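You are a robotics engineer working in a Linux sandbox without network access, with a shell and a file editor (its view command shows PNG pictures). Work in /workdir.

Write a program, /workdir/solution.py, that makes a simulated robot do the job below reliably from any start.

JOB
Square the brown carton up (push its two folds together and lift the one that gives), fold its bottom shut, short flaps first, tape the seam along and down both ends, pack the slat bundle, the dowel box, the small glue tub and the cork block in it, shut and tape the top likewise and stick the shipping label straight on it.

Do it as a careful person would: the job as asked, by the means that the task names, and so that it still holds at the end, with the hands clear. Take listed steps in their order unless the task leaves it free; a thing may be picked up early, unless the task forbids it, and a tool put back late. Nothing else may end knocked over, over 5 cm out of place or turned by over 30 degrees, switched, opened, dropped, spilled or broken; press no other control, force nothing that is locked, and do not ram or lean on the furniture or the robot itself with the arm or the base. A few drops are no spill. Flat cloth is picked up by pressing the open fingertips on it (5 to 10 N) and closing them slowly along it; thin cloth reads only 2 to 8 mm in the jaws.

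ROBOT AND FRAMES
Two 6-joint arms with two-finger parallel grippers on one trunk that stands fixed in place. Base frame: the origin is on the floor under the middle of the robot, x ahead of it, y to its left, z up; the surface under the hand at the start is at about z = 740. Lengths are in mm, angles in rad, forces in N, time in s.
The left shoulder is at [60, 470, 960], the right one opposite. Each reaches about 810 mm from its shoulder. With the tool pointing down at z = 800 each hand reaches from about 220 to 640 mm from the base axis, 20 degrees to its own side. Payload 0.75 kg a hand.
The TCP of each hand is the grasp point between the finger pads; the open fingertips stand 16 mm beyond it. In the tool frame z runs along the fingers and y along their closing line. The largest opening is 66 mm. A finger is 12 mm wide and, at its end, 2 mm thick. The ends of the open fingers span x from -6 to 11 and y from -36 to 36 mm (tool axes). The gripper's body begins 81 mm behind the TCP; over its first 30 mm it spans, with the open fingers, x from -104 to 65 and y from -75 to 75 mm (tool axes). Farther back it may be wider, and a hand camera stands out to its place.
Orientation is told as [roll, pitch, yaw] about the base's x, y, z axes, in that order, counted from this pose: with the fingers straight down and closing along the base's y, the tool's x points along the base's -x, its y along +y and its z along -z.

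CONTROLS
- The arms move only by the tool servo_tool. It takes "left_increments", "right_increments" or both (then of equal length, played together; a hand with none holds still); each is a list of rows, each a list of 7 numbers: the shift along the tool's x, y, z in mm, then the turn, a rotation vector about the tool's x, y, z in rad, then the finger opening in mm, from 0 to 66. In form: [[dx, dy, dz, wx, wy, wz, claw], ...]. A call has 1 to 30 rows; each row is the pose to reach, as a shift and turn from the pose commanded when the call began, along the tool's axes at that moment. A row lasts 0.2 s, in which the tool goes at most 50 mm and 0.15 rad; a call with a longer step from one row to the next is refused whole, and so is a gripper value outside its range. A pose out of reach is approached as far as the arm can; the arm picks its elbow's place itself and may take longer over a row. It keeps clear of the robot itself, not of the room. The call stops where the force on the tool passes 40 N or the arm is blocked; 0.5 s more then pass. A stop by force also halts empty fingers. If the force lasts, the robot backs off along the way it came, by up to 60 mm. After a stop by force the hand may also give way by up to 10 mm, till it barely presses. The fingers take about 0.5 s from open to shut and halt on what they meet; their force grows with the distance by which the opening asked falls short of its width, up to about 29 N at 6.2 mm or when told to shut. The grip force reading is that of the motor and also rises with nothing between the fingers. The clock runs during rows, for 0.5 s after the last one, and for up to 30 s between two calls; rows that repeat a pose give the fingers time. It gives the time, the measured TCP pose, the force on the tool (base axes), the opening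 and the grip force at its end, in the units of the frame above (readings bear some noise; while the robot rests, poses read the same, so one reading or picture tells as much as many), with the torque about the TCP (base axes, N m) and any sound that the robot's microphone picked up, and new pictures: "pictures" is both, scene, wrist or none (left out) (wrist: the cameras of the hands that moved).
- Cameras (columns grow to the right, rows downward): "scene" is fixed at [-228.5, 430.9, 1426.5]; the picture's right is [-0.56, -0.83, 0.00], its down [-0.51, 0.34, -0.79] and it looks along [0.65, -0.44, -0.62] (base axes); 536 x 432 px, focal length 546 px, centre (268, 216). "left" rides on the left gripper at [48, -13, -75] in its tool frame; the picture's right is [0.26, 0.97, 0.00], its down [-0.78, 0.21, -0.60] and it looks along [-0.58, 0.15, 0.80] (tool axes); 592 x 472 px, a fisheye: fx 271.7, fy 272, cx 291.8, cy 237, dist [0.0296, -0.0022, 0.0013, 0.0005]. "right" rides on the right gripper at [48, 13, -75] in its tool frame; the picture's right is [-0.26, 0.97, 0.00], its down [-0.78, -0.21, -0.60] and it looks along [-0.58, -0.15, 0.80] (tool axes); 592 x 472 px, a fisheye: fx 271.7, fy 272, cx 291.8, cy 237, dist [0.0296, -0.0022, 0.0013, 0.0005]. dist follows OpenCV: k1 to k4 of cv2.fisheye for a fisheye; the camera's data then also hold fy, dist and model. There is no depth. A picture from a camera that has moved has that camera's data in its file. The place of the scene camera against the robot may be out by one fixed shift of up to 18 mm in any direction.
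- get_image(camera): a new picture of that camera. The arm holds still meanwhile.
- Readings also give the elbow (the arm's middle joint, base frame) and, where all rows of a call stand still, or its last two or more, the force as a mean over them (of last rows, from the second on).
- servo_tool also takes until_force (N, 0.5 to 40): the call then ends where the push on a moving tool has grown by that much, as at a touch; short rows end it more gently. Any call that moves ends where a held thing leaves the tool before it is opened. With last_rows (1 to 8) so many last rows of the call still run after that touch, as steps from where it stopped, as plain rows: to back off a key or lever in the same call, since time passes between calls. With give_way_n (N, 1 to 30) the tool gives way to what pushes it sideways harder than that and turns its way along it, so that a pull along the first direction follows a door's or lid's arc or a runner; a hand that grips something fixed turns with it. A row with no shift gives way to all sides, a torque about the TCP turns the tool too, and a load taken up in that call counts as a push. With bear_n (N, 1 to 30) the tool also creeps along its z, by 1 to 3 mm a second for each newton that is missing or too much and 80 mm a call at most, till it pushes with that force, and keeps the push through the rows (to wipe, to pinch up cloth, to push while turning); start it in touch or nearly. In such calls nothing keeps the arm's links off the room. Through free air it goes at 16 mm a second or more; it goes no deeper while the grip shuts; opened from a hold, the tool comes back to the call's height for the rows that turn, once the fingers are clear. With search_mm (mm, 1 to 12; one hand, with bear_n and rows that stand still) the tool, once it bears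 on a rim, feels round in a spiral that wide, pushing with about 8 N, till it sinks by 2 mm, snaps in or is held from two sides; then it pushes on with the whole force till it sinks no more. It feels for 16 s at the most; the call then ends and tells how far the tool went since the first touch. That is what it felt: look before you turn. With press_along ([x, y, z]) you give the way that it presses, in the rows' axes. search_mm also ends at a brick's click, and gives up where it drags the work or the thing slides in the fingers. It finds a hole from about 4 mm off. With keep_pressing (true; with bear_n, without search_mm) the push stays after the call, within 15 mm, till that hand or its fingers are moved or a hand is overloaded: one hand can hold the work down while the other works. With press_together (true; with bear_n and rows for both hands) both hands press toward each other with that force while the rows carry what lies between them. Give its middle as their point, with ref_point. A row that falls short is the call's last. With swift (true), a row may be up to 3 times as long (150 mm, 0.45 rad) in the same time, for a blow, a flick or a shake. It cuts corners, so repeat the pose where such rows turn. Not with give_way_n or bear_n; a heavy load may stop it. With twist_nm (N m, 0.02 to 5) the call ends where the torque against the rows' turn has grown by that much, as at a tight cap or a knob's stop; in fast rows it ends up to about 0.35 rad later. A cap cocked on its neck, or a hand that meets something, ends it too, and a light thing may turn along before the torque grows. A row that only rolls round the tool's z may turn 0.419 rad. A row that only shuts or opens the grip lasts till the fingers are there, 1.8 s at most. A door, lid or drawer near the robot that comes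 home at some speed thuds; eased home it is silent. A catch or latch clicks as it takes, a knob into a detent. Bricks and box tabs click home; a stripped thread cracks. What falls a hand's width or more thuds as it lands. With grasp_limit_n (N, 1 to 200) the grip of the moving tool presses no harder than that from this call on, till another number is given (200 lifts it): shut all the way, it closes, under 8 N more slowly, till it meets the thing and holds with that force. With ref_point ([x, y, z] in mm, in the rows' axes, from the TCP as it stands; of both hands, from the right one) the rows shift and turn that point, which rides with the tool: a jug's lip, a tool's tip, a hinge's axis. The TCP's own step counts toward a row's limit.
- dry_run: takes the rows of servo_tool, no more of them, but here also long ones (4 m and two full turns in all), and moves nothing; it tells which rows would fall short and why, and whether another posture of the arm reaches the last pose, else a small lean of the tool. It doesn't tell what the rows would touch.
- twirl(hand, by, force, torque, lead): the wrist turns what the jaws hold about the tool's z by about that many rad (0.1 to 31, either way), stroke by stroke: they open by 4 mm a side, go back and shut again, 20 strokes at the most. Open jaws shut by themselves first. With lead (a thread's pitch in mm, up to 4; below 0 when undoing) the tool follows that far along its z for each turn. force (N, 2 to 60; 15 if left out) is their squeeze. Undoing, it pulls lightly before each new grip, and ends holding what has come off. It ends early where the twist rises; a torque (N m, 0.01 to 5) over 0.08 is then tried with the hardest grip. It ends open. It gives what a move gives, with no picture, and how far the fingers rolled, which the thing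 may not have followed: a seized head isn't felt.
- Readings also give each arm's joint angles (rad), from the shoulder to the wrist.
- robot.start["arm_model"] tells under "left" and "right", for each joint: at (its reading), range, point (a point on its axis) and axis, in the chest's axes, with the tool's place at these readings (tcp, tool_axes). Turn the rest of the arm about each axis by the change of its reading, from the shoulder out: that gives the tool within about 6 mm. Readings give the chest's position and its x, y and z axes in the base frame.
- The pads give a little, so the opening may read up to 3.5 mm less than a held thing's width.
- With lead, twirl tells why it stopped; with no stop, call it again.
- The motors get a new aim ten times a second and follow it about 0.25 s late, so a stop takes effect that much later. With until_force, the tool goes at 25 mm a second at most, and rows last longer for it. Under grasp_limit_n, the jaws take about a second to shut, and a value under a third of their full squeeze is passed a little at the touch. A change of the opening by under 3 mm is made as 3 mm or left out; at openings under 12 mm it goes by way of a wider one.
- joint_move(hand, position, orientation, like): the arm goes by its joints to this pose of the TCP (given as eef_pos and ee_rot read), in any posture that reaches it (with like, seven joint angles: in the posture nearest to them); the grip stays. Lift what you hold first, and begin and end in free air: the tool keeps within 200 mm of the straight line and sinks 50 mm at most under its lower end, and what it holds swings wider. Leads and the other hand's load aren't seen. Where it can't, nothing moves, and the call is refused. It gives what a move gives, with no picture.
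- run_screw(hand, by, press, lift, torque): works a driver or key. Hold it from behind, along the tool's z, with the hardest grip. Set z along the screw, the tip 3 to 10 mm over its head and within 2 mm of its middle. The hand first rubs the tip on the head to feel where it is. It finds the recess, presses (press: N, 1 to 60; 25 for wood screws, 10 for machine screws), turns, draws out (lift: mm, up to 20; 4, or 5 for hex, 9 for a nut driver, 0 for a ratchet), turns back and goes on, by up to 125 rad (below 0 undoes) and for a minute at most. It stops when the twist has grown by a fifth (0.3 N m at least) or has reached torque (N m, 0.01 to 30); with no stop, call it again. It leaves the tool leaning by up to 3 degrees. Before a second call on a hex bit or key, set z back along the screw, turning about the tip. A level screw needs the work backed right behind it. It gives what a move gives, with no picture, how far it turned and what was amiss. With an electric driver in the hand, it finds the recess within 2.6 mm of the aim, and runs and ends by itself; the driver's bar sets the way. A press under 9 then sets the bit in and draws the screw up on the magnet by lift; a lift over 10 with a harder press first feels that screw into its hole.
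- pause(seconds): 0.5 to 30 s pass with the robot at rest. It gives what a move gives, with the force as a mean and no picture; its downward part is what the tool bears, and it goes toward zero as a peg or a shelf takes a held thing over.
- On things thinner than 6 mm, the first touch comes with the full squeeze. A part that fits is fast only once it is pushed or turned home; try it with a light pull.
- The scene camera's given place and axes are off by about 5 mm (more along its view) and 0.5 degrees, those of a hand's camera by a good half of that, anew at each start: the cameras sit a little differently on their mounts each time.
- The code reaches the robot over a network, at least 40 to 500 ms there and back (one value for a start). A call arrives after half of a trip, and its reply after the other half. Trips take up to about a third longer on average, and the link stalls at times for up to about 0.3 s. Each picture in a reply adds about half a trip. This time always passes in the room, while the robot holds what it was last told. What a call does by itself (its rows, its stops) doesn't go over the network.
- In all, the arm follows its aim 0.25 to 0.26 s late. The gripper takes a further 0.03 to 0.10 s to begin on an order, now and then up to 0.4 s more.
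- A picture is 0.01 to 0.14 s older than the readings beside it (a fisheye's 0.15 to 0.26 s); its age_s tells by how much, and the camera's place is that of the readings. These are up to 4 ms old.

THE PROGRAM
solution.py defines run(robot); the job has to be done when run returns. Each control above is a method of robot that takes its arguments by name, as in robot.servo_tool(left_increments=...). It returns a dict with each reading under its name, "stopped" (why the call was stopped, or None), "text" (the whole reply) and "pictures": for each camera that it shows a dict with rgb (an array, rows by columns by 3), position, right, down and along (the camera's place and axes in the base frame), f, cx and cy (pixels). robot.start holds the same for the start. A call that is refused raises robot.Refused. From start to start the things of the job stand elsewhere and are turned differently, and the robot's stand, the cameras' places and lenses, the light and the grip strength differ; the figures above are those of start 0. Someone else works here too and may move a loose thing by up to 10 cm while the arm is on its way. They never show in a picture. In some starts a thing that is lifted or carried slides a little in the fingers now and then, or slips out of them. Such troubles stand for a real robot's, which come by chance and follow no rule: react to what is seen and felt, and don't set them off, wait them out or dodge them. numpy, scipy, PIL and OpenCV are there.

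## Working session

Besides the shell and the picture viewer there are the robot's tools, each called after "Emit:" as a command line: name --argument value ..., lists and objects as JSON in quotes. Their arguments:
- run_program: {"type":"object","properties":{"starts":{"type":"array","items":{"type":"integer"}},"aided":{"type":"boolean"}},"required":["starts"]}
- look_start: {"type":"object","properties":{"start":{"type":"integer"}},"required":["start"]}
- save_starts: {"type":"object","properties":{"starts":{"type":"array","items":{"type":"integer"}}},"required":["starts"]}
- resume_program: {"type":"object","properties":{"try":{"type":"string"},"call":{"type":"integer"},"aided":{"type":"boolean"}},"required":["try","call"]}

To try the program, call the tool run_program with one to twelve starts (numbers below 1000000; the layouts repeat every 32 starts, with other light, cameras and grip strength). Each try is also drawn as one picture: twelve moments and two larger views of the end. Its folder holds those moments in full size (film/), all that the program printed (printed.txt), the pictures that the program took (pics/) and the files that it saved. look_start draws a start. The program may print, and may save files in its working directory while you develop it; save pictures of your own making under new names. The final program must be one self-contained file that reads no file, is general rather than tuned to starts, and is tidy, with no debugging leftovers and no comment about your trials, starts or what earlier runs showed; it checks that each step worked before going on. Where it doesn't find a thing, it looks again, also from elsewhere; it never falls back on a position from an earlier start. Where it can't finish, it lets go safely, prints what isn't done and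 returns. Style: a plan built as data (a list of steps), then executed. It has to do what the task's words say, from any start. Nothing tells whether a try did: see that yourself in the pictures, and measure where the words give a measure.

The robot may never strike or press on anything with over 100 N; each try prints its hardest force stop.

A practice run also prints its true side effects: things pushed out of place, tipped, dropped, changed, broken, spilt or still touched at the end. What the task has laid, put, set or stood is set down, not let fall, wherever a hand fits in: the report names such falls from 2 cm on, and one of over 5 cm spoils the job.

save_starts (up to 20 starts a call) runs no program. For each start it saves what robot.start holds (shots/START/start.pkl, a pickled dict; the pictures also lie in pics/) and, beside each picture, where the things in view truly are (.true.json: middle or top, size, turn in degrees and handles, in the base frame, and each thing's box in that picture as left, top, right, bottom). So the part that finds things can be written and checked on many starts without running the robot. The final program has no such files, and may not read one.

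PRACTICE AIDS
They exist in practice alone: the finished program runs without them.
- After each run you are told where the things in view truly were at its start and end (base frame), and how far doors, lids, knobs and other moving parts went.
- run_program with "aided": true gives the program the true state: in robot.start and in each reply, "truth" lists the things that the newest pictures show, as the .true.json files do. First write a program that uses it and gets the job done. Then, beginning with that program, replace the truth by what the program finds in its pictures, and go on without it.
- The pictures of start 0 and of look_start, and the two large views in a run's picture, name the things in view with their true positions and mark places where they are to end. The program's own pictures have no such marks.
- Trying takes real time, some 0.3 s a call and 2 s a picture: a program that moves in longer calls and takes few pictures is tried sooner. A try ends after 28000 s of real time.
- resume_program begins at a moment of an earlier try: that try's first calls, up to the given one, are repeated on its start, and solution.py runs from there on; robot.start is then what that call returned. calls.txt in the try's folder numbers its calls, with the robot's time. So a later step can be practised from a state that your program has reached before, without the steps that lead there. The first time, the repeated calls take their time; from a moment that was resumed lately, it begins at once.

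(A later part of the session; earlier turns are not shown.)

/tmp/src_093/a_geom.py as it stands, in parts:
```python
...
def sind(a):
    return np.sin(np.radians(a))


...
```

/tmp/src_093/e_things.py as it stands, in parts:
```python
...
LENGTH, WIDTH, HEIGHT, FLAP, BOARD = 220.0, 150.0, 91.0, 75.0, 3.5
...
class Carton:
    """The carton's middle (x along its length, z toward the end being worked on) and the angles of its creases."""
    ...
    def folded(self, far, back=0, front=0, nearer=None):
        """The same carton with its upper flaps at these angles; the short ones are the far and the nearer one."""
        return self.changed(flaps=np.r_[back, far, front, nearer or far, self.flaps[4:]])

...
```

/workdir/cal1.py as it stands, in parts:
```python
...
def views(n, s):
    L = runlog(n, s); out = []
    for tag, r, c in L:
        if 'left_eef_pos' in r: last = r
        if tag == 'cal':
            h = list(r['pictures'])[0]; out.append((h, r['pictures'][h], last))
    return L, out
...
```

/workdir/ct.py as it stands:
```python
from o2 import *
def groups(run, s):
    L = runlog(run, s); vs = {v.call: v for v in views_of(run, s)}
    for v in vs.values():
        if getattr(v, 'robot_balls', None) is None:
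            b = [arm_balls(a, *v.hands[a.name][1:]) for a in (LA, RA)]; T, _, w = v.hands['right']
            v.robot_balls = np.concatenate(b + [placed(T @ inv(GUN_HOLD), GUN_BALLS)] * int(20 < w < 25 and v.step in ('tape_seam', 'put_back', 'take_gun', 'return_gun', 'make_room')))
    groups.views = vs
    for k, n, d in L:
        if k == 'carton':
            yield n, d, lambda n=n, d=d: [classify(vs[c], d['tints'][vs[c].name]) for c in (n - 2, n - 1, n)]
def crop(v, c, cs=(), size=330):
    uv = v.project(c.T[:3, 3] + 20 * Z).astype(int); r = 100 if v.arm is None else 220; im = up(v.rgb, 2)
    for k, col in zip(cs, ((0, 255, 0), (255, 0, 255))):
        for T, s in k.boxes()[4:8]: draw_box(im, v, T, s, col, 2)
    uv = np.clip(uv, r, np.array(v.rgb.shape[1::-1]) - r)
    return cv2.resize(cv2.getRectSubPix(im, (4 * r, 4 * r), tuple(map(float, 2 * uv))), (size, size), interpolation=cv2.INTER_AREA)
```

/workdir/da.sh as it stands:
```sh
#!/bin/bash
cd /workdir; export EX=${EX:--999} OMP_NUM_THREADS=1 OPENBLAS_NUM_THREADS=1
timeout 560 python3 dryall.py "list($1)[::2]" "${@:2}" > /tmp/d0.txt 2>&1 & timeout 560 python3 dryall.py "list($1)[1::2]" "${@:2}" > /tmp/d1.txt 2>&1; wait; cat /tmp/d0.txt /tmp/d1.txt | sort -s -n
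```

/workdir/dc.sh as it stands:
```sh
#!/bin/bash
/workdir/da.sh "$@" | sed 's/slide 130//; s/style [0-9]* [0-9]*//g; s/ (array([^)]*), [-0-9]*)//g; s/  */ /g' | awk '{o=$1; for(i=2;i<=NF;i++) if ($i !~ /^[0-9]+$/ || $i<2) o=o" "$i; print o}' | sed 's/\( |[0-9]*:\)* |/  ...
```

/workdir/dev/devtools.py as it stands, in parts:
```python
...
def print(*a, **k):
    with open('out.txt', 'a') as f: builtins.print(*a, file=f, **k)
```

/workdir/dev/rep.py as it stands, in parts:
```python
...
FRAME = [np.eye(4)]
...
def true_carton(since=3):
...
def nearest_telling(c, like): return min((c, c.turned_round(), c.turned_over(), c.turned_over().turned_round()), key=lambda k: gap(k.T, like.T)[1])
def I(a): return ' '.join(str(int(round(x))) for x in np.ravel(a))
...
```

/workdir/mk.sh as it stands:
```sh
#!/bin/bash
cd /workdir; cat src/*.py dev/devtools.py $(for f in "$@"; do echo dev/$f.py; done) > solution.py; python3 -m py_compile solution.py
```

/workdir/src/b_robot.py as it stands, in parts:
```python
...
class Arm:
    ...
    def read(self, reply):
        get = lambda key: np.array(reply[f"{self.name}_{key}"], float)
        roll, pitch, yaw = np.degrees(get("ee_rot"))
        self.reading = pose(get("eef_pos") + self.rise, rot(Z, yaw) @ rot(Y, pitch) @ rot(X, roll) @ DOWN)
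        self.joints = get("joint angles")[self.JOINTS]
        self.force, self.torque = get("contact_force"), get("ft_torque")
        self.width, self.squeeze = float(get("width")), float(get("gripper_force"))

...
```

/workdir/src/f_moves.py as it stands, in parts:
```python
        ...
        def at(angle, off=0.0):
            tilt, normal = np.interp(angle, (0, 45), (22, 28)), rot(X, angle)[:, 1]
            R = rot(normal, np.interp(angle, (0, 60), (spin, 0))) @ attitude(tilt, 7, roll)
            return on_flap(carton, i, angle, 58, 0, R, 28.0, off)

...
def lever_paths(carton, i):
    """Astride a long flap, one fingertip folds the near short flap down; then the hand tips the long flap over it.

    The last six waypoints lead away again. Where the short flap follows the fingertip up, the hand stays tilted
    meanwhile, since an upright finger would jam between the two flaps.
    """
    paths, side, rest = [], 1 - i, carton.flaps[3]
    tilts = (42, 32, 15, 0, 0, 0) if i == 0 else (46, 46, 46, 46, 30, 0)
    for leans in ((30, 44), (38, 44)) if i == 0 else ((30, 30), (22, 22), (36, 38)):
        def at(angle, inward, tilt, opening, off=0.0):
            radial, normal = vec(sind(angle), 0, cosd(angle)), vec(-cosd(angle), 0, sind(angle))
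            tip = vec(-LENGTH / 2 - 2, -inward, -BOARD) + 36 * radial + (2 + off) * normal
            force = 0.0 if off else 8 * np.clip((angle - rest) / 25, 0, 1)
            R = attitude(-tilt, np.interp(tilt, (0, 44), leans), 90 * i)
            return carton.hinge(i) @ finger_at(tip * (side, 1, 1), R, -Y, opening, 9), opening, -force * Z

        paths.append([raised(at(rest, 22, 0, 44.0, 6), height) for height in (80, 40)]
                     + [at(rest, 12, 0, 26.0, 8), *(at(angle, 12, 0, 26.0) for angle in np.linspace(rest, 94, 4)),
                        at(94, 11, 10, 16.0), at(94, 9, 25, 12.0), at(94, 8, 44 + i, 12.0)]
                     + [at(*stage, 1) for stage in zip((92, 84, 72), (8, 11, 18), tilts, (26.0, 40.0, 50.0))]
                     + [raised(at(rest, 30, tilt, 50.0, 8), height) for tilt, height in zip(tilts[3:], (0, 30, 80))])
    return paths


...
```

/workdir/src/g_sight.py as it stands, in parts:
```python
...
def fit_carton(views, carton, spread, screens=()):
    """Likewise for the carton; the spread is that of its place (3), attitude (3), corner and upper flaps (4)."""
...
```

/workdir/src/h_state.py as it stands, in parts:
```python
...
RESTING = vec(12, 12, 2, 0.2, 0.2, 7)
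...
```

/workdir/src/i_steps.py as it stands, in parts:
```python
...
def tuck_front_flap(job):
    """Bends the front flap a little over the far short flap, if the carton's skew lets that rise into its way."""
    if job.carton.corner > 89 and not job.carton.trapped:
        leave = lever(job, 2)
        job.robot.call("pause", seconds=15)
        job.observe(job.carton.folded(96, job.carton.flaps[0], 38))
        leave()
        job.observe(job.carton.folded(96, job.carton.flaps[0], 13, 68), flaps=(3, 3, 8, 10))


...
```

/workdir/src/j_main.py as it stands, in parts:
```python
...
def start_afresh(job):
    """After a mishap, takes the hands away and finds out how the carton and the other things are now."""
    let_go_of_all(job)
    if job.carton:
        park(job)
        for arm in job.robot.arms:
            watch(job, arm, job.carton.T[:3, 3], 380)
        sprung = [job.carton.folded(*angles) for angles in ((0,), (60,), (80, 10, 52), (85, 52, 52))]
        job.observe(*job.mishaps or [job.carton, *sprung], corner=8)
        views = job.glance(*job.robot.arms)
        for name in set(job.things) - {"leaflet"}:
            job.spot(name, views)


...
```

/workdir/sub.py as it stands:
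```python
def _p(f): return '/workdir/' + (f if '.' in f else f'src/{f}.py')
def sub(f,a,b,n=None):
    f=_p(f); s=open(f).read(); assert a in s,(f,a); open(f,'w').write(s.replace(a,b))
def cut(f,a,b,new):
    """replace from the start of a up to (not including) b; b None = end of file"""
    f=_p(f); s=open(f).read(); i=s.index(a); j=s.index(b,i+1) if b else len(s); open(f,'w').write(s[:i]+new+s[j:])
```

```bash
cd /workdir && cat > t2.py <<'E'
from ct import *
TRUTH = {}; DEV = {}; exec(open('/workdir/dev/rep.py').read())
for s in eval(sys.argv[1]):
    for n, d, f in groups(93, s):
        st=groups.views[n].step
        if not (st in('check_tape','start_afresh') or s==55 and 290<n<310): continue
        vs = f(); TRUTH.clear(); TRUTH.update(vs[-1].truth); FRAME[0] = d['frame']; c=Carton(**d['got'])
        t = nearest_telling(true_carton(2), c)
        fs=[fit_carton(vs,c.folded(*a),np.r_[RESTING,4,1,1,1,1]) for a in ((90,90,90),(0,),(60,),(80,10,52),(85,52,52))]
        m=max(x[0] for x in fs); print(s,n,st,I(t.flaps[:4]),'|',*[f'{x[0]-m:.0f}/{x[1]:.2f}' for x in fs])
E
export OMP_NUM_THREADS=1 OPENBLAS_NUM_THREADS=1; ./py t2.py '[55,48,53]' & ./py t2.py '[51,50,52]' > /tmp/b.txt; wait; cat /tmp/b.txt
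```

```text
55 272 start_afresh 53 89 53 89 | -280/0.58 -1219/0.36 -863/0.40 -385/0.54 0/0.71
55 293 fold_back_flap 53 89 53 89 | -268/0.54 -1165/0.34 -1023/0.37 -571/0.48 0/0.65
55 300 fold_back_flap 53 89 53 89 | -206/0.55 -1080/0.37 -934/0.39 -399/0.49 0/0.61
55 307 fold_back_flap 53 89 53 89 | -208/0.56 -1074/0.38 -878/0.40 -581/0.48 0/0.63
48 334 check_tape 90 90 90 90 | 0/0.64 -884/0.41 -601/0.46 -432/0.48 -198/0.55
48 686 check_tape 90 90 90 90 | 0/0.62 -1380/0.33 -1062/0.36 -418/0.43 -125/0.55
53 199 start_afresh 12 87 53 89 | -650/0.54 -916/0.46 -525/0.53 0/0.69 -492/0.63
51 123 start_afresh 0 0 0 0 | -1527/0.36 0/0.58 -134/0.50 -486/0.41 -826/0.36
51 339 check_tape 90 90 90 90 | 0/0.63 -1075/0.38 -800/0.43 -565/0.44 -127/0.53
51 596 start_afresh 14 87 16 86 | -592/0.55 -486/0.47 0/0.59 -48/0.69 -549/0.60
50 316 check_tape 90 90 90 90 | 0/0.63 -1318/0.34 -951/0.40 -341/0.46 -125/0.56
50 664 check_tape 90 90 90 90 | 0/0.62 -1391/0.31 -1023/0.37 -322/0.46 -106/0.57
52 266 check_tape 90 90 90 90 | 0/0.61 -1154/0.37 -752/0.42 -426/0.45 -150/0.53
52 613 start_afresh 90 90 90 90 | 0/0.62 -1134/0.34 -757/0.37 -277/0.47 -179/0.50
52 648 check_tape 90 90 90 90 | 0/0.60 -1193/0.33 -861/0.35 -414/0.44 -144/0.53
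```

```bash
cd /workdir && python3 - <<'E'
from sub import *
sub('j_main','((0,), (60,), (80, 10, 52), (85, 52, 52))','((0,), (60,), (87, 14, 16), (85, 12, 52), (88, 52, 52))')
sub('f_moves','at(rest, 22, 0, 44.0, 6)','at(rest, 22 + overhang, 0, 44.0, 6)')
sub('f_moves','paths, side, rest = [], 1 - i, carton.flaps[3]','paths, side, rest, overhang = [], 1 - i, carton.flaps[3], FLAP * sind(np.clip(carton.flaps[i] - 3, 0, 15))')
sub('i_steps','if job.carton.corner > 89 and not job.carton.trapped:','if job.carton.corner > 89 and job.carton.flaps[2] < 12 and not job.carton.trapped:')
E
./mk.sh rep y1; ./dc.sh 'range(32)'; cat /tmp/d0.txt /tmp/d1.txt | sort -n | sed 's/^\([0-9]*\) .*|2:/\1:/; s/|3.*//; s/ *slide / s/' | tr '\n' ';'
```

```text
0 |2: slide |5: 0 0 |12:
1 |1: spot gun 9.1 |5: 0 0 |7: spot tub 8.0 |12:
2 |1: spot slat 8.0 spot gun 10.0 |5: 0 0 |12:
3 |1: spot gun 5.3 |5: 0 0 |12:
4 |1: spot slat 8.0 |5: 0 0 |8: spot cork 8.0 |12:
5 |1: spot slat 8.0 spot gun 2.3 |5: 0 0 |12:
6 |1: spot slat 8.0 spot gun 2.1 |5: 0 0 |12:
7 |1: spot gun 1.5 |5: 0 0 |8: spot cork 8.0 |12:
8 |5: 0 0 |12:
9 |1: spot slat 3.5 spot gun 10.0 |5: 0 0 |12:
10 |1: spot gun 10.0 |5: 0 0 |12:
11 |1: spot slat 8.0 spot gun 9.5 |5: 0 0 |8: spot cork 8.0 |12:
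12 |5: spot slat 8.0 0 0 |12:
13 |1: spot slat 7.0 spot gun 10.0 |5: 0 0 |12:
14 |5: 0 0 |8: spot cork 8.0 |12:
15 |1: spot gun 9.7 |5: 0 0 |7: spot tub 8.0 |12:
16 |1: spot dowel 8.0 spot gun 10.0 |5: 0 0 |12:
17 |1: spot gun 10.0 |2: slide |5: 0 0 |12:
18 |1: spot slat 7.0 spot gun 8.5 |5: 0 0 |12:
19 |1: spot tub 8.0 |5: 0 0 |12:
20 |5: 0 0 |12:
21 |1: spot slat -2.0 |5: 0 0 |10: HANDS CLOSE bare HANDS CLOSE bare |12:
22 |1: spot tub 8.0 spot gun 0.8 |5: 0 0 |12:
23 |1: spot tub 8.0 |5: 0 0 |12:
24 |1: spot gun 10.0 |5: spot slat 8.0 0 0 |12:
25 |5: 0 0 |12:
26 |1: spot cork 8.0 |5: 0 0 |12:
27 |1: spot gun 10.0 |5: spot slat 8.0 0 0 |12:
28 |5: 0 0 |12:
29 |1: spot dowel 5.8 |5: 0 0 |12:
30 |1: spot gun 10.0 |5: 0 0 |7: spot tub 8.0 |12:
31 |1: spot gun 10.0 |5: 0 0 |12:
0: 13 s170 12 7 ;1: 13 s130 17 5 ;2: s130 17 9 ;3: s130 17 18 ;4: s130 17 13 ;5: 14 s130 14 14 ;6: s130 17 17 ;7: s130 13 19 ;8: s130 12 19 ;9: s130 12 19 ;10: s130 17 5 ;11: s130 17 19 ;12: s130 13 19 ;13: s130 17 13 ;14: s130 15 19 ;15: s130 17 19 ;16: s130 17 5 ;17: 13 s170 15 5 ;18: s130 17 19 ;19: s130 17 5 ;20: s130 15 5 ;21: s130 17 19 ;22: s130 17 19 ;23: s130 17 5 ;24: s130 17 19 ;25: s130 17 13 ;26: 19 s130 17 5 ;27: s130 14 16 ;28: s130 16 19 ;29: s130 17 18 ;30: 17 s130 17 7 ;31: 17 s130 17 5 ;
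```

Emit:
run_program --starts '[60,61,62,63,64,65,66,67,81,83,85,87]' --aided true

```text
start 60: the program ran to its end; ended at 1478 s after 712 calls; force stops 0; side effects: none; picture: runs/094_start60/film.png
truly, at the start (base frame, mm): brown carton middle [443.0, 93.0, 742.0], turned -112.0 degrees; slat bundle middle [471.0, 339.0, 755.0], turned -102.0 degrees; brown carton inside top [407.0, 108.0, 818.0], turned -112.0 degrees; dowel box middle [669.0, 334.0, 757.0], turned 46.0 degrees; cork block middle [319.0, 467.0, 754.0], turned 74.0 degrees; shipping label middle [532.0, -424.0, 815.0], turned -98.0 degrees; brown carton back bottom flap middle [309.0, -14.0, 751.0], turned to 0.0 degrees (shut 90.0, open 0.0); brown carton back wall middle [387.0, -45.0, 751.0], turned to 178.0 degrees (shut 90.0, open 0.0); brown carton back top flap middle [464.0, -77.0, 751.0], turned to 0.0 degrees (shut 90.0, open 0.0); brown carton front bottom flap middle [366.0, 125.0, 742.0], turned to 0.0 degrees (shut 90.0, open 0.0); brown carton left bottom flap middle [382.0, 156.0, 748.0], turned to 0.0 degrees (shut 90.0, open 0.0); brown carton left wall middle [457.0, 126.0, 748.0], turned to 2.0 degrees (shut 90.0, open 0.0); brown carton front top flap middle [521.0, 62.0, 742.0], turned to 0.0 degrees (shut 90.0, open 0.0); brown carton left top flap middle [531.0, 96.0, 748.0], turned to 0.0 degrees (shut 90.0, open 0.0); red tape gun middle [539.0, -250.0, 769.0], turned 4.0 degrees; leaflet middle [779.0, 53.0, 873.0], turned -93.0 degrees
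truly, at the end (base frame, mm): brown carton middle [347.0, -120.0, 787.0], turned 145.0 degrees; shipping label middle [376.0, -89.0, 835.0], turned -124.0 degrees; label feeder middle [558.0, -428.0, 777.0], turned -98.0 degrees; red tape gun middle [547.0, -251.0, 769.0], turned 6.0 degrees; brown carton front top flap middle [370.0, -89.0, 833.0], turned to 90.1 degrees (shut 90.0, open 0.0); brown carton left top flap middle [449.0, -99.0, 829.0], turned to 89.8 degrees (shut 90.0, open 0.0); brown carton left wall middle [481.0, -120.0, 787.0], turned to 87.5 degrees (shut 90.0, open 0.0); brown carton back top flap middle [409.0, -22.0, 833.0], turned to 90.1 degrees (shut 90.0, open 0.0)
truly, parts that move: brown carton back bottom flap turns from 90 (shut) to 0 (open) degrees: 0 at the start, -6.7 to 90.3 on the way, 90 at the end; brown carton back wall turns from 90 (shut) to 0 (open) degrees: 178 at the start, 45 to 178 on the way, 92.5 at the end; brown carton back top flap turns from 90 (shut) to 0 (open) degrees: 0 at the start, -4.3 to 90.3 on the way, 90.1 at the end; brown carton front bottom flap turns from 90 (shut) to 0 (open) degrees: 0 at the start, -1.5 to 90.3 on the way, 90 at the end; brown carton left bottom flap turns from 90 (shut) to 0 (open) degrees: 0 at the start, 0 to 95.6 on the way, 89.7 at the end; brown carton left wall turns from 90 (shut) to 0 (open) degrees: 2 at the start, 2 to 135 on the way, 87.5 at the end; brown carton front top flap turns from 90 (shut) to 0 (open) degrees: 0 at the start, 0 to 90.3 on the way, 90.1 at the end; brown carton left top flap turns from 90 (shut) to 0 (open) degrees: 0 at the start, -0.2 to 98.2 on the way, 89.8 at the end

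start 61: the program ran to its end; ended at 578 s after 238 calls; force stops 0; side effects: none; picture: runs/094_start61/film.png
truly, at the start (base frame, mm): brown carton middle [434.0, 49.0, 742.0], turned -85.0 degrees; slat bundle middle [601.0, 235.0, 755.0], turned -178.0 degrees; brown carton inside top [395.0, 46.0, 818.0], turned -85.0 degrees; dowel box middle [449.0, 251.0, 757.0], turned -52.0 degrees; small glue tub middle [623.0, 342.0, 757.0], turned -123.0 degrees; cork block middle [516.0, 387.0, 754.0], turned -1.0 degrees; shipping label middle [520.0, -482.0, 815.0], turned -56.0 degrees; brown carton back bottom flap middle [363.0, -107.0, 751.0], turned to 0.0 degrees (shut 90.0, open 0.0); brown carton left bottom flap middle [352.0, 78.0, 748.0], turned to 0.0 degrees (shut 90.0, open 0.0); brown carton left wall middle [432.0, 84.0, 748.0], turned to 2.0 degrees (shut 90.0, open 0.0); brown carton front bottom flap middle [351.0, 43.0, 742.0], turned to 0.0 degrees (shut 90.0, open 0.0); brown carton back wall middle [447.0, -100.0, 751.0], turned to 178.0 degrees (shut 90.0, open 0.0); brown carton left top flap middle [511.0, 91.0, 748.0], turned to 0.0 degrees (shut 90.0, open 0.0); brown carton front top flap middle [518.0, 56.0, 742.0], turned to 0.0 degrees (shut 90.0, open 0.0); brown carton back top flap middle [530.0, -93.0, 751.0], turned to 0.0 degrees (shut 90.0, open 0.0)
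truly, at the end (base frame, mm): brown carton middle [357.0, -152.0, 861.0], turned -39.0 degrees; slat bundle middle [601.0, 235.0, 755.0], turned -178.0 degrees; brown carton inside top [405.0, -92.0, 901.0], turned -39.0 degrees; dowel box middle [509.0, 314.0, 757.0], turned 0.0 degrees; small glue tub middle [623.0, 342.0, 757.0], turned -123.0 degrees; cork block middle [516.0, 387.0, 754.0], turned -1.0 degrees; shipping label middle [520.0, -482.0, 815.0], turned -56.0 degrees; brown carton left bottom flap middle [347.0, -46.0, 905.0], turned to 87.1 degrees (shut 90.0, open 0.0); brown carton front bottom flap middle [375.0, -129.0, 930.0], turned to 51.8 degrees (shut 90.0, open 0.0); brown carton back bottom flap middle [434.0, -56.0, 931.0], turned to 51.9 degrees (shut 90.0, open 0.0); brown carton left wall middle [318.0, -22.0, 861.0], turned to 89.9 degrees (shut 90.0, open 0.0); brown carton right bottom flap middle [462.0, -139.0, 905.0], turned to 87.1 degrees (shut 90.0, open 0.0); brown carton back wall middle [453.0, -33.0, 861.0], turned to 90.1 degrees (shut 90.0, open 0.0); brown carton left top flap middle [319.0, -22.0, 781.0], turned to 1.4 degrees (shut 90.0, open 0.0); brown carton right wall middle [492.0, -162.0, 861.0], turned to 89.9 degrees (shut 90.0, open 0.0); brown carton front top flap middle [360.0, -148.0, 777.0], turned to 8.3 degrees (shut 90.0, open 0.0)
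truly, parts that move: brown carton back bottom flap turns from 90 (shut) to 0 (open) degrees: 0 at the start, -6.6 to 90.3 on the way, 51.9 at the end; brown carton left bottom flap turns from 90 (shut) to 0 (open) degrees: 0 at the start, 0 to 95 on the way, 87.1 at the end; brown carton left wall turns from 90 (shut) to 0 (open) degrees: 2 at the start, 2 to 135 on the way, 89.9 at the end; brown carton front bottom flap turns from 90 (shut) to 0 (open) degrees: 0 at the start, -1.5 to 90.3 on the way, 51.8 at the end; brown carton back wall turns from 90 (shut) to 0 (open) degrees: 178 at the start, 45 to 178 on the way, 90.1 at the end; brown carton left top flap turns from 90 (shut) to 0 (open) degrees: 0 at the start, 0 to 1.5 on the way, 1.4 at the end; brown carton front top flap turns from 90 (shut) to 0 (open) degrees: 0 at the start, 0 to 20.7 on the way, 8.3 at the end; brown carton back top flap turns from 90 (shut) to 0 (open) degrees: 0 at the start, -3.9 to 2.2 on the way, -3.2 at the end

start 62: the program ran to its end; ended at 844 s after 380 calls; force stops 0; side effects: none; picture: runs/094_start62/film.png
truly, at the start (base frame, mm): brown carton middle [436.0, 163.0, 742.0], turned -66.0 degrees; slat bundle middle [507.0, 407.0, 755.0], turned -158.0 degrees; brown carton inside top [400.0, 147.0, 818.0], turned -66.0 degrees; dowel box middle [536.0, 547.0, 757.0], turned 15.0 degrees; small glue tub middle [696.0, 170.0, 757.0], turned -161.0 degrees; cork block middle [648.0, 369.0, 754.0], turned -150.0 degrees; shipping label middle [481.0, -422.0, 815.0], turned -86.0 degrees; brown carton back bottom flap middle [421.0, -8.0, 751.0], turned to 0.0 degrees (shut 90.0, open 0.0); brown carton left top flap middle [494.0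, 228.0, 748.0], turned to 0.0 degrees (shut 90.0, open 0.0); brown carton front bottom flap middle [359.0, 129.0, 742.0], turned to 0.0 degrees (shut 90.0, open 0.0); brown carton back wall middle [497.0, 26.0, 751.0], turned to 178.0 degrees (shut 90.0, open 0.0); brown carton left wall middle [422.0, 195.0, 748.0], turned to 2.0 degrees (shut 90.0, open 0.0); brown carton left bottom flap middle [349.0, 162.0, 748.0], turned to 0.0 degrees (shut 90.0, open 0.0); brown carton front top flap middle [512.0, 197.0, 742.0], turned to 0.0 degrees (shut 90.0, open 0.0); brown carton back top flap middle [574.0, 60.0, 751.0], turned to 0.0 degrees (shut 90.0, open 0.0); red tape gun middle [566.0, -225.0, 769.0], turned 11.0 degrees
truly, at the end (base frame, mm): brown carton middle [376.0, -127.0, 861.0], turned -21.0 degrees; slat bundle middle [507.0, 407.0, 755.0], turned -158.0 degrees; brown carton inside top [403.0, -56.0, 901.0], turned -21.0 degrees; dowel box middle [536.0, 547.0, 757.0], turned 15.0 degrees; small glue tub middle [696.0, 170.0, 757.0], turned -161.0 degrees; cork block middle [648.0, 369.0, 754.0], turned -150.0 degrees; shipping label middle [481.0, -422.0, 815.0], turned -86.0 degrees; brown carton right bottom flap middle [475.0, -82.0, 903.0], turned to 89.8 degrees (shut 90.0, open 0.0); brown carton right wall middle [510.0, -97.0, 861.0], turned to 87.8 degrees (shut 90.0, open 0.0); brown carton left bottom flap middle [337.0, -31.0, 903.0], turned to 89.8 degrees (shut 90.0, open 0.0); brown carton front bottom flap middle [390.0, -92.0, 907.0], turned to 90.1 degrees (shut 90.0, open 0.0); brown carton back bottom flap middle [423.0, -22.0, 907.0], turned to 90.1 degrees (shut 90.0, open 0.0); brown carton left wall middle [302.0, -16.0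, 861.0], turned to 87.8 degrees (shut 90.0, open 0.0); brown carton back wall middle [436.0, 14.0, 861.0], turned to 92.2 degrees (shut 90.0, open 0.0); brown carton right top flap middle [510.0, -97.0, 782.0], turned to -0.0 degrees (shut 90.0, open 0.0); red tape gun middle [531.0, -267.0, 769.0], turned 1.0 degrees
truly, parts that move: brown carton back bottom flap turns from 90 (shut) to 0 (open) degrees: 0 at the start, -5.8 to 90.3 on the way, 90.1 at the end; brown carton left top flap turns from 90 (shut) to 0 (open) degrees: 0 at the start, 0 to 0 on the way, 0 at the end; brown carton front bottom flap turns from 90 (shut) to 0 (open) degrees: 0 at the start, -1.5 to 90.3 on the way, 90.1 at the end; brown carton back wall turns from 90 (shut) to 0 (open) degrees: 178 at the start, 45 to 178 on the way, 92.2 at the end; brown carton left wall turns from 90 (shut) to 0 (open) degrees: 2 at the start, 2 to 135 on the way, 87.8 at the end; brown carton left bottom flap turns from 90 (shut) to 0 (open) degrees: 0 at the start, 0 to 93.7 on the way, 89.8 at the end; brown carton front top flap turns from 90 (shut) to 0 (open) degrees: 0 at the start, 0 to 13.5 on the way, 0.4 at the end; brown carton back top flap turns from 90 (shut) to 0 (open) degrees: 0 at the start, -2.1 to 1.9 on the way, 1.9 at the end

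start 63: the program ran to its end; ended at 1492 s after 780 calls; force stops 0; side effects: none; picture: runs/094_start63/film.png
truly, at the start (base frame, mm): brown carton middle [410.0, 58.0, 742.0], turned -70.0 degrees; slat bundle middle [527.0, 299.0, 755.0], turned 130.0 degrees; brown carton inside top [373.0, 44.0, 818.0], turned -70.0 degrees; dowel box middle [385.0, 332.0, 757.0], turned 178.0 degrees; small glue tub middle [536.0, 433.0, 757.0], turned -152.0 degrees; cork block middle [678.0, 329.0, 754.0], turned 135.0 degrees; shipping label middle [649.0, -482.0, 815.0], turned -67.0 degrees; brown carton back bottom flap middle [382.0, -112.0, 751.0], turned to 0.0 degrees (shut 90.0, open 0.0); brown carton back wall middle [461.0, -83.0, 751.0], turned to 178.0 degrees (shut 90.0, open 0.0); brown carton front bottom flap middle [331.0, 29.0, 742.0], turned to 0.0 degrees (shut 90.0, open 0.0); brown carton left bottom flap middle [323.0, 63.0, 748.0], turned to 0.0 degrees (shut 90.0, open 0.0); brown carton left wall middle [398.0, 91.0, 748.0], turned to 2.0 degrees (shut 90.0, open 0.0); brown carton back top flap middle [540.0, -54.0, 751.0], turned to 0.0 degrees (shut 90.0, open 0.0); brown carton front top flap middle [489.0, 86.0, 742.0], turned to 0.0 degrees (shut 90.0, open 0.0); brown carton left top flap middle [473.0, 118.0, 748.0], turned to 0.0 degrees (shut 90.0, open 0.0); red tape gun middle [492.0, -278.0, 769.0], turned 6.0 degrees
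truly, at the end (base frame, mm): brown carton middle [357.0, -116.0, 787.0], turned 146.0 degrees; shipping label middle [380.0, -79.0, 835.0], turned 56.0 degrees; red tape gun middle [491.0, -278.0, 769.0], turned 8.0 degrees; brown carton front top flap middle [378.0, -84.0, 833.0], turned to 90.2 degrees (shut 90.0, open 0.0); brown carton left top flap middle [458.0, -93.0, 829.0], turned to 89.8 degrees (shut 90.0, open 0.0); label feeder middle [673.0, -471.0, 777.0], turned -67.0 degrees; brown carton left wall middle [491.0, -113.0, 787.0], turned to 88.0 degrees (shut 90.0, open 0.0); brown carton back top flap middle [417.0, -17.0, 833.0], turned to 90.1 degrees (shut 90.0, open 0.0)
truly, parts that move: brown carton back bottom flap turns from 90 (shut) to 0 (open) degrees: 0 at the start, -6.5 to 90.3 on the way, 90 at the end; brown carton back wall turns from 90 (shut) to 0 (open) degrees: 178 at the start, 45 to 178 on the way, 92 at the end; brown carton front bottom flap turns from 90 (shut) to 0 (open) degrees: 0 at the start, -1.5 to 90.3 on the way, 90 at the end; brown carton left bottom flap turns from 90 (shut) to 0 (open) degrees: 0 at the start, 0 to 93.9 on the way, 89.7 at the end; brown carton left wall turns from 90 (shut) to 0 (open) degrees: 2 at the start, 2 to 135 on the way, 88 at the end; brown carton back top flap turns from 90 (shut) to 0 (open) degrees: 0 at the start, -4.4 to 90.3 on the way, 90.1 at the end; brown carton front top flap turns from 90 (shut) to 0 (open) degrees: 0 at the start, -0.9 to 90.3 on the way, 90.2 at the end; brown carton left top flap turns from 90 (shut) to 0 (open) degrees: 0 at the start, 0 to 98.5 on the way, 89.8 at the end

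start 64: the program ran to its end; ended at 1442 s after 698 calls; force stops 0; side effects: none; picture: runs/094_start64/film.png
truly, at the start (base frame, mm): brown carton middle [425.0, 41.0, 742.0], turned -72.0 degrees; slat bundle middle [485.0, 257.0, 755.0], turned 96.0 degrees; brown carton inside top [388.0, 29.0, 818.0], turned -72.0 degrees; dowel box middle [342.0, 241.0, 757.0], turned 29.0 degrees; small glue tub middle [594.0, 127.0, 757.0], turned -51.0 degrees; cork block middle [408.0, 394.0, 754.0], turned -35.0 degrees; shipping label middle [438.0, -535.0, 815.0], turned -85.0 degrees; brown carton back bottom flap middle [392.0, -127.0, 751.0], turned to 0.0 degrees (shut 90.0, open 0.0); brown carton front bottom flap middle [346.0, 15.0, 742.0], turned to 0.0 degrees (shut 90.0, open 0.0); brown carton left bottom flap middle [339.0, 50.0, 748.0], turned to 0.0 degrees (shut 90.0, open 0.0); brown carton right bottom flap middle [407.0, -160.0, 744.0], turned to -0.0 degrees (shut 90.0, open 0.0); brown carton back wall middle [472.0, -101.0, 751.0], turned to 178.0 degrees (shut 90.0, open 0.0); brown carton left top flap middle [490.0, 99.0, 748.0], turned to 0.0 degrees (shut 90.0, open 0.0); brown carton left wall middle [414.0, 75.0, 748.0], turned to 2.0 degrees (shut 90.0, open 0.0); brown carton right wall middle [483.0, -135.0, 744.0], turned to 2.0 degrees (shut 90.0, open 0.0); brown carton front top flap middle [505.0, 67.0, 742.0], turned to 0.0 degrees (shut 90.0, open 0.0)
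truly, at the end (base frame, mm): brown carton middle [352.0, -125.0, 787.0], turned 145.0 degrees; shipping label middle [373.0, -93.0, 835.0], turned -127.0 degrees; label feeder middle [464.0, -533.0, 777.0], turned -85.0 degrees; red tape gun middle [493.0, -386.0, 769.0], turned -3.0 degrees; brown carton front top flap middle [374.0, -94.0, 833.0], turned to 90.1 degrees (shut 90.0, open 0.0); brown carton left top flap middle [453.0, -104.0, 829.0], turned to 89.8 degrees (shut 90.0, open 0.0); brown carton left wall middle [485.0, -125.0, 787.0], turned to 87.4 degrees (shut 90.0, open 0.0); brown carton back top flap middle [413.0, -27.0, 833.0], turned to 90.1 degrees (shut 90.0, open 0.0); brown carton right top flap middle [334.0, -17.0, 829.0], turned to 89.8 degrees (shut 90.0, open 0.0)
truly, parts that move: brown carton back bottom flap turns from 90 (shut) to 0 (open) degrees: 0 at the start, -5.4 to 90.3 on the way, 90 at the end; brown carton front bottom flap turns from 90 (shut) to 0 (open) degrees: 0 at the start, -1.5 to 90.3 on the way, 90 at the end; brown carton left bottom flap turns from 90 (shut) to 0 (open) degrees: 0 at the start, 0 to 94.5 on the way, 89.7 at the end; brown carton right bottom flap turns from 90 (shut) to 0 (open) degrees: -0 at the start, -0 to 96.1 on the way, 89.7 at the end; brown carton back wall turns from 90 (shut) to 0 (open) degrees: 178 at the start, 45 to 178 on the way, 92.6 at the end; brown carton left top flap turns from 90 (shut) to 0 (open) degrees: 0 at the start, 0 to 98.7 on the way, 89.8 at the end; brown carton left wall turns from 90 (shut) to 0 (open) degrees: 2 at the start, 2 to 135 on the way, 87.4 at the end; brown carton right wall turns from 90 (shut) to 0 (open) degrees: 2 at the start, 2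 to 135 on the way, 87.4 at the end

start 65: the program ran to its end; ended at 1519 s after 798 calls; force stops 0; side effects: none; picture: runs/094_start65/film.png
truly, at the start (base frame, mm): brown carton middle [426.0, 124.0, 742.0], turned -58.0 degrees; slat bundle middle [515.0, 337.0, 755.0], turned -40.0 degrees; brown carton inside top [392.0, 103.0, 818.0], turned -58.0 degrees; dowel box middle [382.0, 453.0, 757.0], turned 111.0 degrees; small glue tub middle [750.0, 412.0, 757.0], turned 111.0 degrees; cork block middle [675.0, 229.0, 754.0], turned 29.0 degrees; shipping label middle [642.0, -399.0, 815.0], turned -91.0 degrees; brown carton back bottom flap middle [435.0, -48.0, 751.0], turned to 0.0 degrees (shut 90.0, open 0.0); brown carton front bottom flap middle [355.0, 79.0, 742.0], turned to 0.0 degrees (shut 90.0, open 0.0); brown carton left bottom flap middle [339.0, 111.0, 748.0], turned to 0.0 degrees (shut 90.0, open 0.0); brown carton back wall middle [506.0, -3.0, 751.0], turned to 178.0 degrees (shut 90.0, open 0.0); brown carton left wall middle [407.0, 153.0, 748.0], turned to 2.0 degrees (shut 90.0, open 0.0); red tape gun middle [483.0, -215.0, 769.0], turned 15.0 degrees; brown carton left top flap middle [475.0, 196.0, 748.0], turned to 0.0 degrees (shut 90.0, open 0.0); brown carton back top flap middle [577.0, 42.0, 751.0], turned to 0.0 degrees (shut 90.0, open 0.0); brown carton front top flap middle [497.0, 168.0, 742.0], turned to 0.0 degrees (shut 90.0, open 0.0)
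truly, at the end (base frame, mm): brown carton middle [425.0, -17.0, 787.0], turned 147.0 degrees; brown carton inside top [467.0, 47.0, 748.0], turned 147.0 degrees; shipping label middle [450.0, 22.0, 835.0], turned 56.0 degrees; red tape gun middle [484.0, -216.0, 769.0], turned 11.0 degrees; brown carton right top flap middle [404.0, 91.0, 829.0], turned to 89.8 degrees (shut 90.0, open 0.0); brown carton right wall middle [371.0, 110.0, 787.0], turned to 87.4 degrees (shut 90.0, open 0.0); label feeder middle [668.0, -400.0, 777.0], turned -91.0 degrees; brown carton back top flap middle [483.0, 83.0, 833.0], turned to 90.1 degrees (shut 90.0, open 0.0); brown carton back wall middle [504.0, 115.0, 787.0], turned to 92.6 degrees (shut 90.0, open 0.0)
truly, parts that move: brown carton back bottom flap turns from 90 (shut) to 0 (open) degrees: 0 at the start, -5.3 to 90.3 on the way, 90 at the end; brown carton front bottom flap turns from 90 (shut) to 0 (open) degrees: 0 at the start, -1.5 to 90.3 on the way, 90 at the end; brown carton left bottom flap turns from 90 (shut) to 0 (open) degrees: 0 at the start, 0 to 97.1 on the way, 89.7 at the end; brown carton back wall turns from 90 (shut) to 0 (open) degrees: 178 at the start, 45 to 178 on the way, 92.6 at the end; brown carton left wall turns from 90 (shut) to 0 (open) degrees: 2 at the start, 2 to 135 on the way, 87.4 at the end; brown carton left top flap turns from 90 (shut) to 0 (open) degrees: 0 at the start, 0 to 96.3 on the way, 89.8 at the end; brown carton back top flap turns from 90 (shut) to 0 (open) degrees: 0 at the start, -3.8 to 90.3 on the way, 90.1 at the end; brown carton front top flap turns from 90 (shut) to 0 (open) degrees: 0 at the start, 0 to 90.3 on the way, 90.1 at the end

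start 66: the program ran to its end; ended at 1435 s after 784 calls; force stops 0; side effects: none; picture: runs/094_start66/film.png
truly, at the start (base frame, mm): brown carton middle [406.0, 92.0, 742.0], turned -104.0 degrees; slat bundle middle [395.0, 321.0, 755.0], turned -42.0 degrees; brown carton inside top [367.0, 101.0, 818.0], turned -104.0 degrees; dowel box middle [339.0, 501.0, 757.0], turned 130.0 degrees; small glue tub middle [599.0, 429.0, 757.0], turned 166.0 degrees; cork block middle [546.0, 237.0, 754.0], turned 172.0 degrees; shipping label middle [396.0, -437.0, 815.0], turned -116.0 degrees; brown carton back wall middle [370.0, -54.0, 751.0], turned to 178.0 degrees (shut 90.0, open 0.0); brown carton back bottom flap middle [289.0, -34.0, 751.0], turned to 0.0 degrees (shut 90.0, open 0.0); brown carton back top flap middle [452.0, -74.0, 751.0], turned to 0.0 degrees (shut 90.0, open 0.0); brown carton front bottom flap middle [324.0, 112.0, 742.0], turned to 0.0 degrees (shut 90.0, open 0.0); brown carton left bottom flap middle [336.0, 145.0, 748.0], turned to 0.0 degrees (shut 90.0, open 0.0); brown carton left wall middle [414.0, 126.0, 748.0], turned to 2.0 degrees (shut 90.0, open 0.0); brown carton front top flap middle [487.0, 72.0, 742.0], turned to 0.0 degrees (shut 90.0, open 0.0); brown carton left top flap middle [492.0, 107.0, 748.0], turned to 0.0 degrees (shut 90.0, open 0.0); red tape gun middle [518.0, -211.0, 769.0], turned 19.0 degrees
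truly, at the end (base frame, mm): brown carton middle [425.0, -23.0, 787.0], turned 146.0 degrees; brown carton inside top [467.0, 41.0, 748.0], turned 146.0 degrees; shipping label middle [447.0, 16.0, 835.0], turned 55.0 degrees; label feeder middle [419.0, -448.0, 777.0], turned -116.0 degrees; red tape gun middle [523.0, -215.0, 769.0], turned 13.0 degrees; brown carton right top flap middle [404.0, 84.0, 829.0], turned to 89.8 degrees (shut 90.0, open 0.0); brown carton right wall middle [372.0, 104.0, 787.0], turned to 87.6 degrees (shut 90.0, open 0.0); brown carton back top flap middle [484.0, 76.0, 833.0], turned to 90.1 degrees (shut 90.0, open 0.0); brown carton back wall middle [505.0, 108.0, 787.0], turned to 92.4 degrees (shut 90.0, open 0.0)
truly, parts that move: brown carton back wall turns from 90 (shut) to 0 (open) degrees: 178 at the start, 45 to 178 on the way, 92.4 at the end; brown carton back bottom flap turns from 90 (shut) to 0 (open) degrees: 0 at the start, -6.3 to 90.3 on the way, 90 at the end; brown carton back top flap turns from 90 (shut) to 0 (open) degrees: 0 at the start, -3.5 to 90.3 on the way, 90.1 at the end; brown carton front bottom flap turns from 90 (shut) to 0 (open) degrees: 0 at the start, -1.5 to 90.3 on the way, 90 at the end; brown carton left bottom flap turns from 90 (shut) to 0 (open) degrees: 0 at the start, 0 to 94.9 on the way, 89.7 at the end; brown carton left wall turns from 90 (shut) to 0 (open) degrees: 2 at the start, 2 to 135 on the way, 87.6 at the end; brown carton front top flap turns from 90 (shut) to 0 (open) degrees: 0 at the start, -0.6 to 90.3 on the way, 90.1 at the end; brown carton left top flap turns from 90 (shut) to 0 (open) degrees: 0 at the start, 0 to 97.8 on the way, 89.8 at the end

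start 67: the program ran to its end; ended at 1495 s after 795 calls; force stops 0; side effects: none; picture: runs/094_start67/film.png
truly, at the start (base frame, mm): brown carton middle [429.0, 84.0, 742.0], turned -116.0 degrees; slat bundle middle [366.0, 324.0, 755.0], turned -133.0 degrees; brown carton inside top [393.0, 101.0, 818.0], turned -116.0 degrees; dowel box middle [344.0, 459.0, 757.0], turned -177.0 degrees; small glue tub middle [578.0, 335.0, 757.0], turned 95.0 degrees; cork block middle [446.0, 533.0, 754.0], turned 179.0 degrees; shipping label middle [393.0, -426.0, 815.0], turned -65.0 degrees; brown carton back bottom flap middle [288.0, -15.0, 751.0], turned to 0.0 degrees (shut 90.0, open 0.0); brown carton back wall middle [363.0, -51.0, 751.0], turned to 178.0 degrees (shut 90.0, open 0.0); brown carton front bottom flap middle [353.0, 120.0, 742.0], turned to 0.0 degrees (shut 90.0, open 0.0); brown carton left bottom flap middle [372.0, 150.0, 748.0], turned to 0.0 degrees (shut 90.0, open 0.0); brown carton back top flap middle [439.0, -88.0, 751.0], turned to 0.0 degrees (shut 90.0, open 0.0); brown carton left wall middle [444.0, 115.0, 748.0], turned to 2.0 degrees (shut 90.0, open 0.0); brown carton front top flap middle [504.0, 47.0, 742.0], turned to 0.0 degrees (shut 90.0, open 0.0); brown carton left top flap middle [516.0, 81.0, 748.0], turned to 0.0 degrees (shut 90.0, open 0.0); red tape gun middle [460.0, -231.0, 769.0], turned -1.0 degrees
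truly, at the end (base frame, mm): brown carton middle [426.0, -23.0, 787.0], turned 147.0 degrees; brown carton inside top [468.0, 42.0, 748.0], turned 147.0 degrees; shipping label middle [453.0, 12.0, 835.0], turned -122.0 degrees; label feeder middle [416.0, -416.0, 777.0], turned -65.0 degrees; red tape gun middle [462.0, -231.0, 769.0], turned -1.0 degrees; brown carton right top flap middle [405.0, 85.0, 829.0], turned to 89.7 degrees (shut 90.0, open 0.0); brown carton right wall middle [372.0, 105.0, 787.0], turned to 87.4 degrees (shut 90.0, open 0.0); brown carton back top flap middle [484.0, 78.0, 833.0], turned to 90.0 degrees (shut 90.0, open 0.0); brown carton back wall middle [505.0, 110.0, 787.0], turned to 92.6 degrees (shut 90.0, open 0.0)
truly, parts that move: brown carton back bottom flap turns from 90 (shut) to 0 (open) degrees: 0 at the start, -5 to 90.3 on the way, 90 at the end; brown carton back wall turns from 90 (shut) to 0 (open) degrees: 178 at the start, 45 to 178 on the way, 92.6 at the end; brown carton front bottom flap turns from 90 (shut) to 0 (open) degrees: 0 at the start, -1.5 to 90.3 on the way, 90 at the end; brown carton left bottom flap turns from 90 (shut) to 0 (open) degrees: 0 at the start, 0 to 96.4 on the way, 89.7 at the end; brown carton back top flap turns from 90 (shut) to 0 (open) degrees: 0 at the start, -4 to 90.3 on the way, 90 at the end; brown carton left wall turns from 90 (shut) to 0 (open) degrees: 2 at the start, 2 to 135 on the way, 87.4 at the end; brown carton front top flap turns from 90 (shut) to 0 (open) degrees: 0 at the start, -1 to 90.3 on the way, 90 at the end; brown carton left top flap turns from 90 (shut) to 0 (open) degrees: 0 at the start, 0 to 97.3 on the way, 89.7 at the end

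start 81: the program ran to its end; ended at 1796 s after 770 calls; force stops 0; side effects: none; picture: runs/094_start81/film.png
truly, at the start (base frame, mm): brown carton middle [403.0, 99.0, 742.0], turned -69.0 degrees; slat bundle middle [372.0, 326.0, 755.0], turned 153.0 degrees; brown carton inside top [366.0, 85.0, 818.0], turned -69.0 degrees; dowel box middle [437.0, 462.0, 757.0], turned -92.0 degrees; small glue tub middle [581.0, 483.0, 757.0], turned 152.0 degrees; cork block middle [622.0, 192.0, 754.0], turned 114.0 degrees; shipping label middle [394.0, -417.0, 815.0], turned -116.0 degrees; brown carton front bottom flap middle [325.0, 69.0, 742.0], turned to 0.0 degrees (shut 90.0, open 0.0); brown carton back bottom flap middle [378.0, -71.0, 751.0], turned to 0.0 degrees (shut 90.0, open 0.0); brown carton left bottom flap middle [316.0, 103.0, 748.0], turned to 0.0 degrees (shut 90.0, open 0.0); brown carton back wall middle [457.0, -41.0, 751.0], turned to 178.0 degrees (shut 90.0, open 0.0); brown carton left wall middle [391.0, 132.0, 748.0], turned to 2.0 degrees (shut 90.0, open 0.0); brown carton left top flap middle [466.0, 160.0, 748.0], turned to 0.0 degrees (shut 90.0, open 0.0); brown carton front top flap middle [482.0, 129.0, 742.0], turned to 0.0 degrees (shut 90.0, open 0.0); brown carton back top flap middle [535.0, -11.0, 751.0], turned to 0.0 degrees (shut 90.0, open 0.0); red tape gun middle [531.0, -237.0, 769.0], turned -1.0 degrees
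truly, at the end (base frame, mm): brown carton middle [426.0, -24.0, 787.0], turned 147.0 degrees; brown carton inside top [468.0, 41.0, 748.0], turned 147.0 degrees; shipping label middle [448.0, 17.0, 835.0], turned 55.0 degrees; label feeder middle [417.0, -429.0, 777.0], turned -116.0 degrees; red tape gun middle [531.0, -238.0, 769.0], turned 0.0 degrees; brown carton right top flap middle [405.0, 84.0, 829.0], turned to 89.8 degrees (shut 90.0, open 0.0); brown carton right wall middle [372.0, 104.0, 787.0], turned to 87.6 degrees (shut 90.0, open 0.0); brown carton back top flap middle [484.0, 76.0, 833.0], turned to 90.1 degrees (shut 90.0, open 0.0); brown carton back wall middle [505.0, 108.0, 787.0], turned to 92.4 degrees (shut 90.0, open 0.0)
truly, parts that move: brown carton front bottom flap turns from 90 (shut) to 0 (open) degrees: 0 at the start, -1.5 to 90.3 on the way, 90 at the end; brown carton back bottom flap turns from 90 (shut) to 0 (open) degrees: 0 at the start, -6.1 to 90.3 on the way, 90 at the end; brown carton left bottom flap turns from 90 (shut) to 0 (open) degrees: 0 at the start, 0 to 97.2 on the way, 89.7 at the end; brown carton back wall turns from 90 (shut) to 0 (open) degrees: 178 at the start, 45 to 178 on the way, 92.4 at the end; brown carton left wall turns from 90 (shut) to 0 (open) degrees: 2 at the start, 2 to 135 on the way, 87.6 at the end; brown carton left top flap turns from 90 (shut) to 0 (open) degrees: 0 at the start, 0 to 97.9 on the way, 89.8 at the end; brown carton front top flap turns from 90 (shut) to 0 (open) degrees: 0 at the start, -0.1 to 90.3 on the way, 90.1 at the end; brown carton back top flap turns from 90 (shut) to 0 (open) degrees: 0 at the start, -2.5 to 90.3 on the way, 90.1 at the end

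start 83: the program ran to its end; ended at 473 s after 209 calls; force stops 1, the hardest at 40 N; side effects: none; picture: runs/094_start83/film.png
truly, at the start (base frame, mm): brown carton middle [320.0, -34.0, 742.0], turned -97.0 degrees; slat bundle middle [457.0, 171.0, 755.0], turned -9.0 degrees; brown carton inside top [281.0, -29.0, 818.0], turned -97.0 degrees; dowel box middle [517.0, 351.0, 757.0], turned -57.0 degrees; small glue tub middle [559.0, 32.0, 757.0], turned -53.0 degrees; cork block middle [354.0, 304.0, 754.0], turned -82.0 degrees; shipping label middle [509.0, -571.0, 815.0], turned -83.0 degrees; brown carton back wall middle [301.0, -182.0, 751.0], turned to 178.0 degrees (shut 90.0, open 0.0); brown carton back top flap middle [385.0, -193.0, 751.0], turned to 0.0 degrees (shut 90.0, open 0.0); brown carton back bottom flap middle [218.0, -172.0, 751.0], turned to 0.0 degrees (shut 90.0, open 0.0); brown carton left wall middle [325.0, 1.0, 748.0], turned to 2.0 degrees (shut 90.0, open 0.0); brown carton left bottom flap middle [245.0, 11.0, 748.0], turned to 0.0 degrees (shut 90.0, open 0.0); brown carton left top flap middle [404.0, -9.0, 748.0], turned to 0.0 degrees (shut 90.0, open 0.0); brown carton front top flap middle [403.0, -44.0, 742.0], turned to 0.0 degrees (shut 90.0, open 0.0); brown carton front bottom flap middle [237.0, -23.0, 742.0], turned to 0.0 degrees (shut 90.0, open 0.0); red tape gun middle [496.0, -402.0, 769.0], turned -1.0 degrees
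truly, at the end (base frame, mm): brown carton middle [307.0, -171.0, 743.0], turned -90.0 degrees; slat bundle middle [457.0, 171.0, 755.0], turned -9.0 degrees; brown carton inside top [269.0, -171.0, 820.0], turned -90.0 degrees; dowel box middle [517.0, 351.0, 757.0], turned -57.0 degrees; small glue tub middle [580.0, 246.0, 757.0], turned -30.0 degrees; cork block middle [354.0, 304.0, 754.0], turned -82.0 degrees; shipping label middle [509.0, -571.0, 815.0], turned -83.0 degrees; brown carton back bottom flap middle [226.0, -184.0, 898.0], turned to -0.8 degrees (shut 90.0, open 0.0); brown carton back wall middle [310.0, -184.0, 896.0], turned to 95.1 degrees (shut 90.0, open 0.0); brown carton left bottom flap middle [228.0, -66.0, 821.0], turned to -0.3 degrees (shut 90.0, open 0.0); brown carton back top flap middle [394.0, -184.0, 894.0], turned to -0.4 degrees (shut 90.0, open 0.0); brown carton left wall middle [308.0, -66.0, 819.0], turned to 84.9 degrees (shut 90.0, open 0.0); brown carton right bottom flap middle [229.0, -290.0, 820.0], turned to 0.1 degrees (shut 90.0, open 0.0); brown carton right wall middle [309.0, -289.0, 819.0], turned to 84.9 degrees (shut 90.0, open 0.0); brown carton front bottom flap middle [223.0, -171.0, 742.0], turned to -2.4 degrees (shut 90.0, open 0.0); brown carton left top flap middle [388.0, -65.0, 818.0], turned to 0.1 degrees (shut 90.0, open 0.0)
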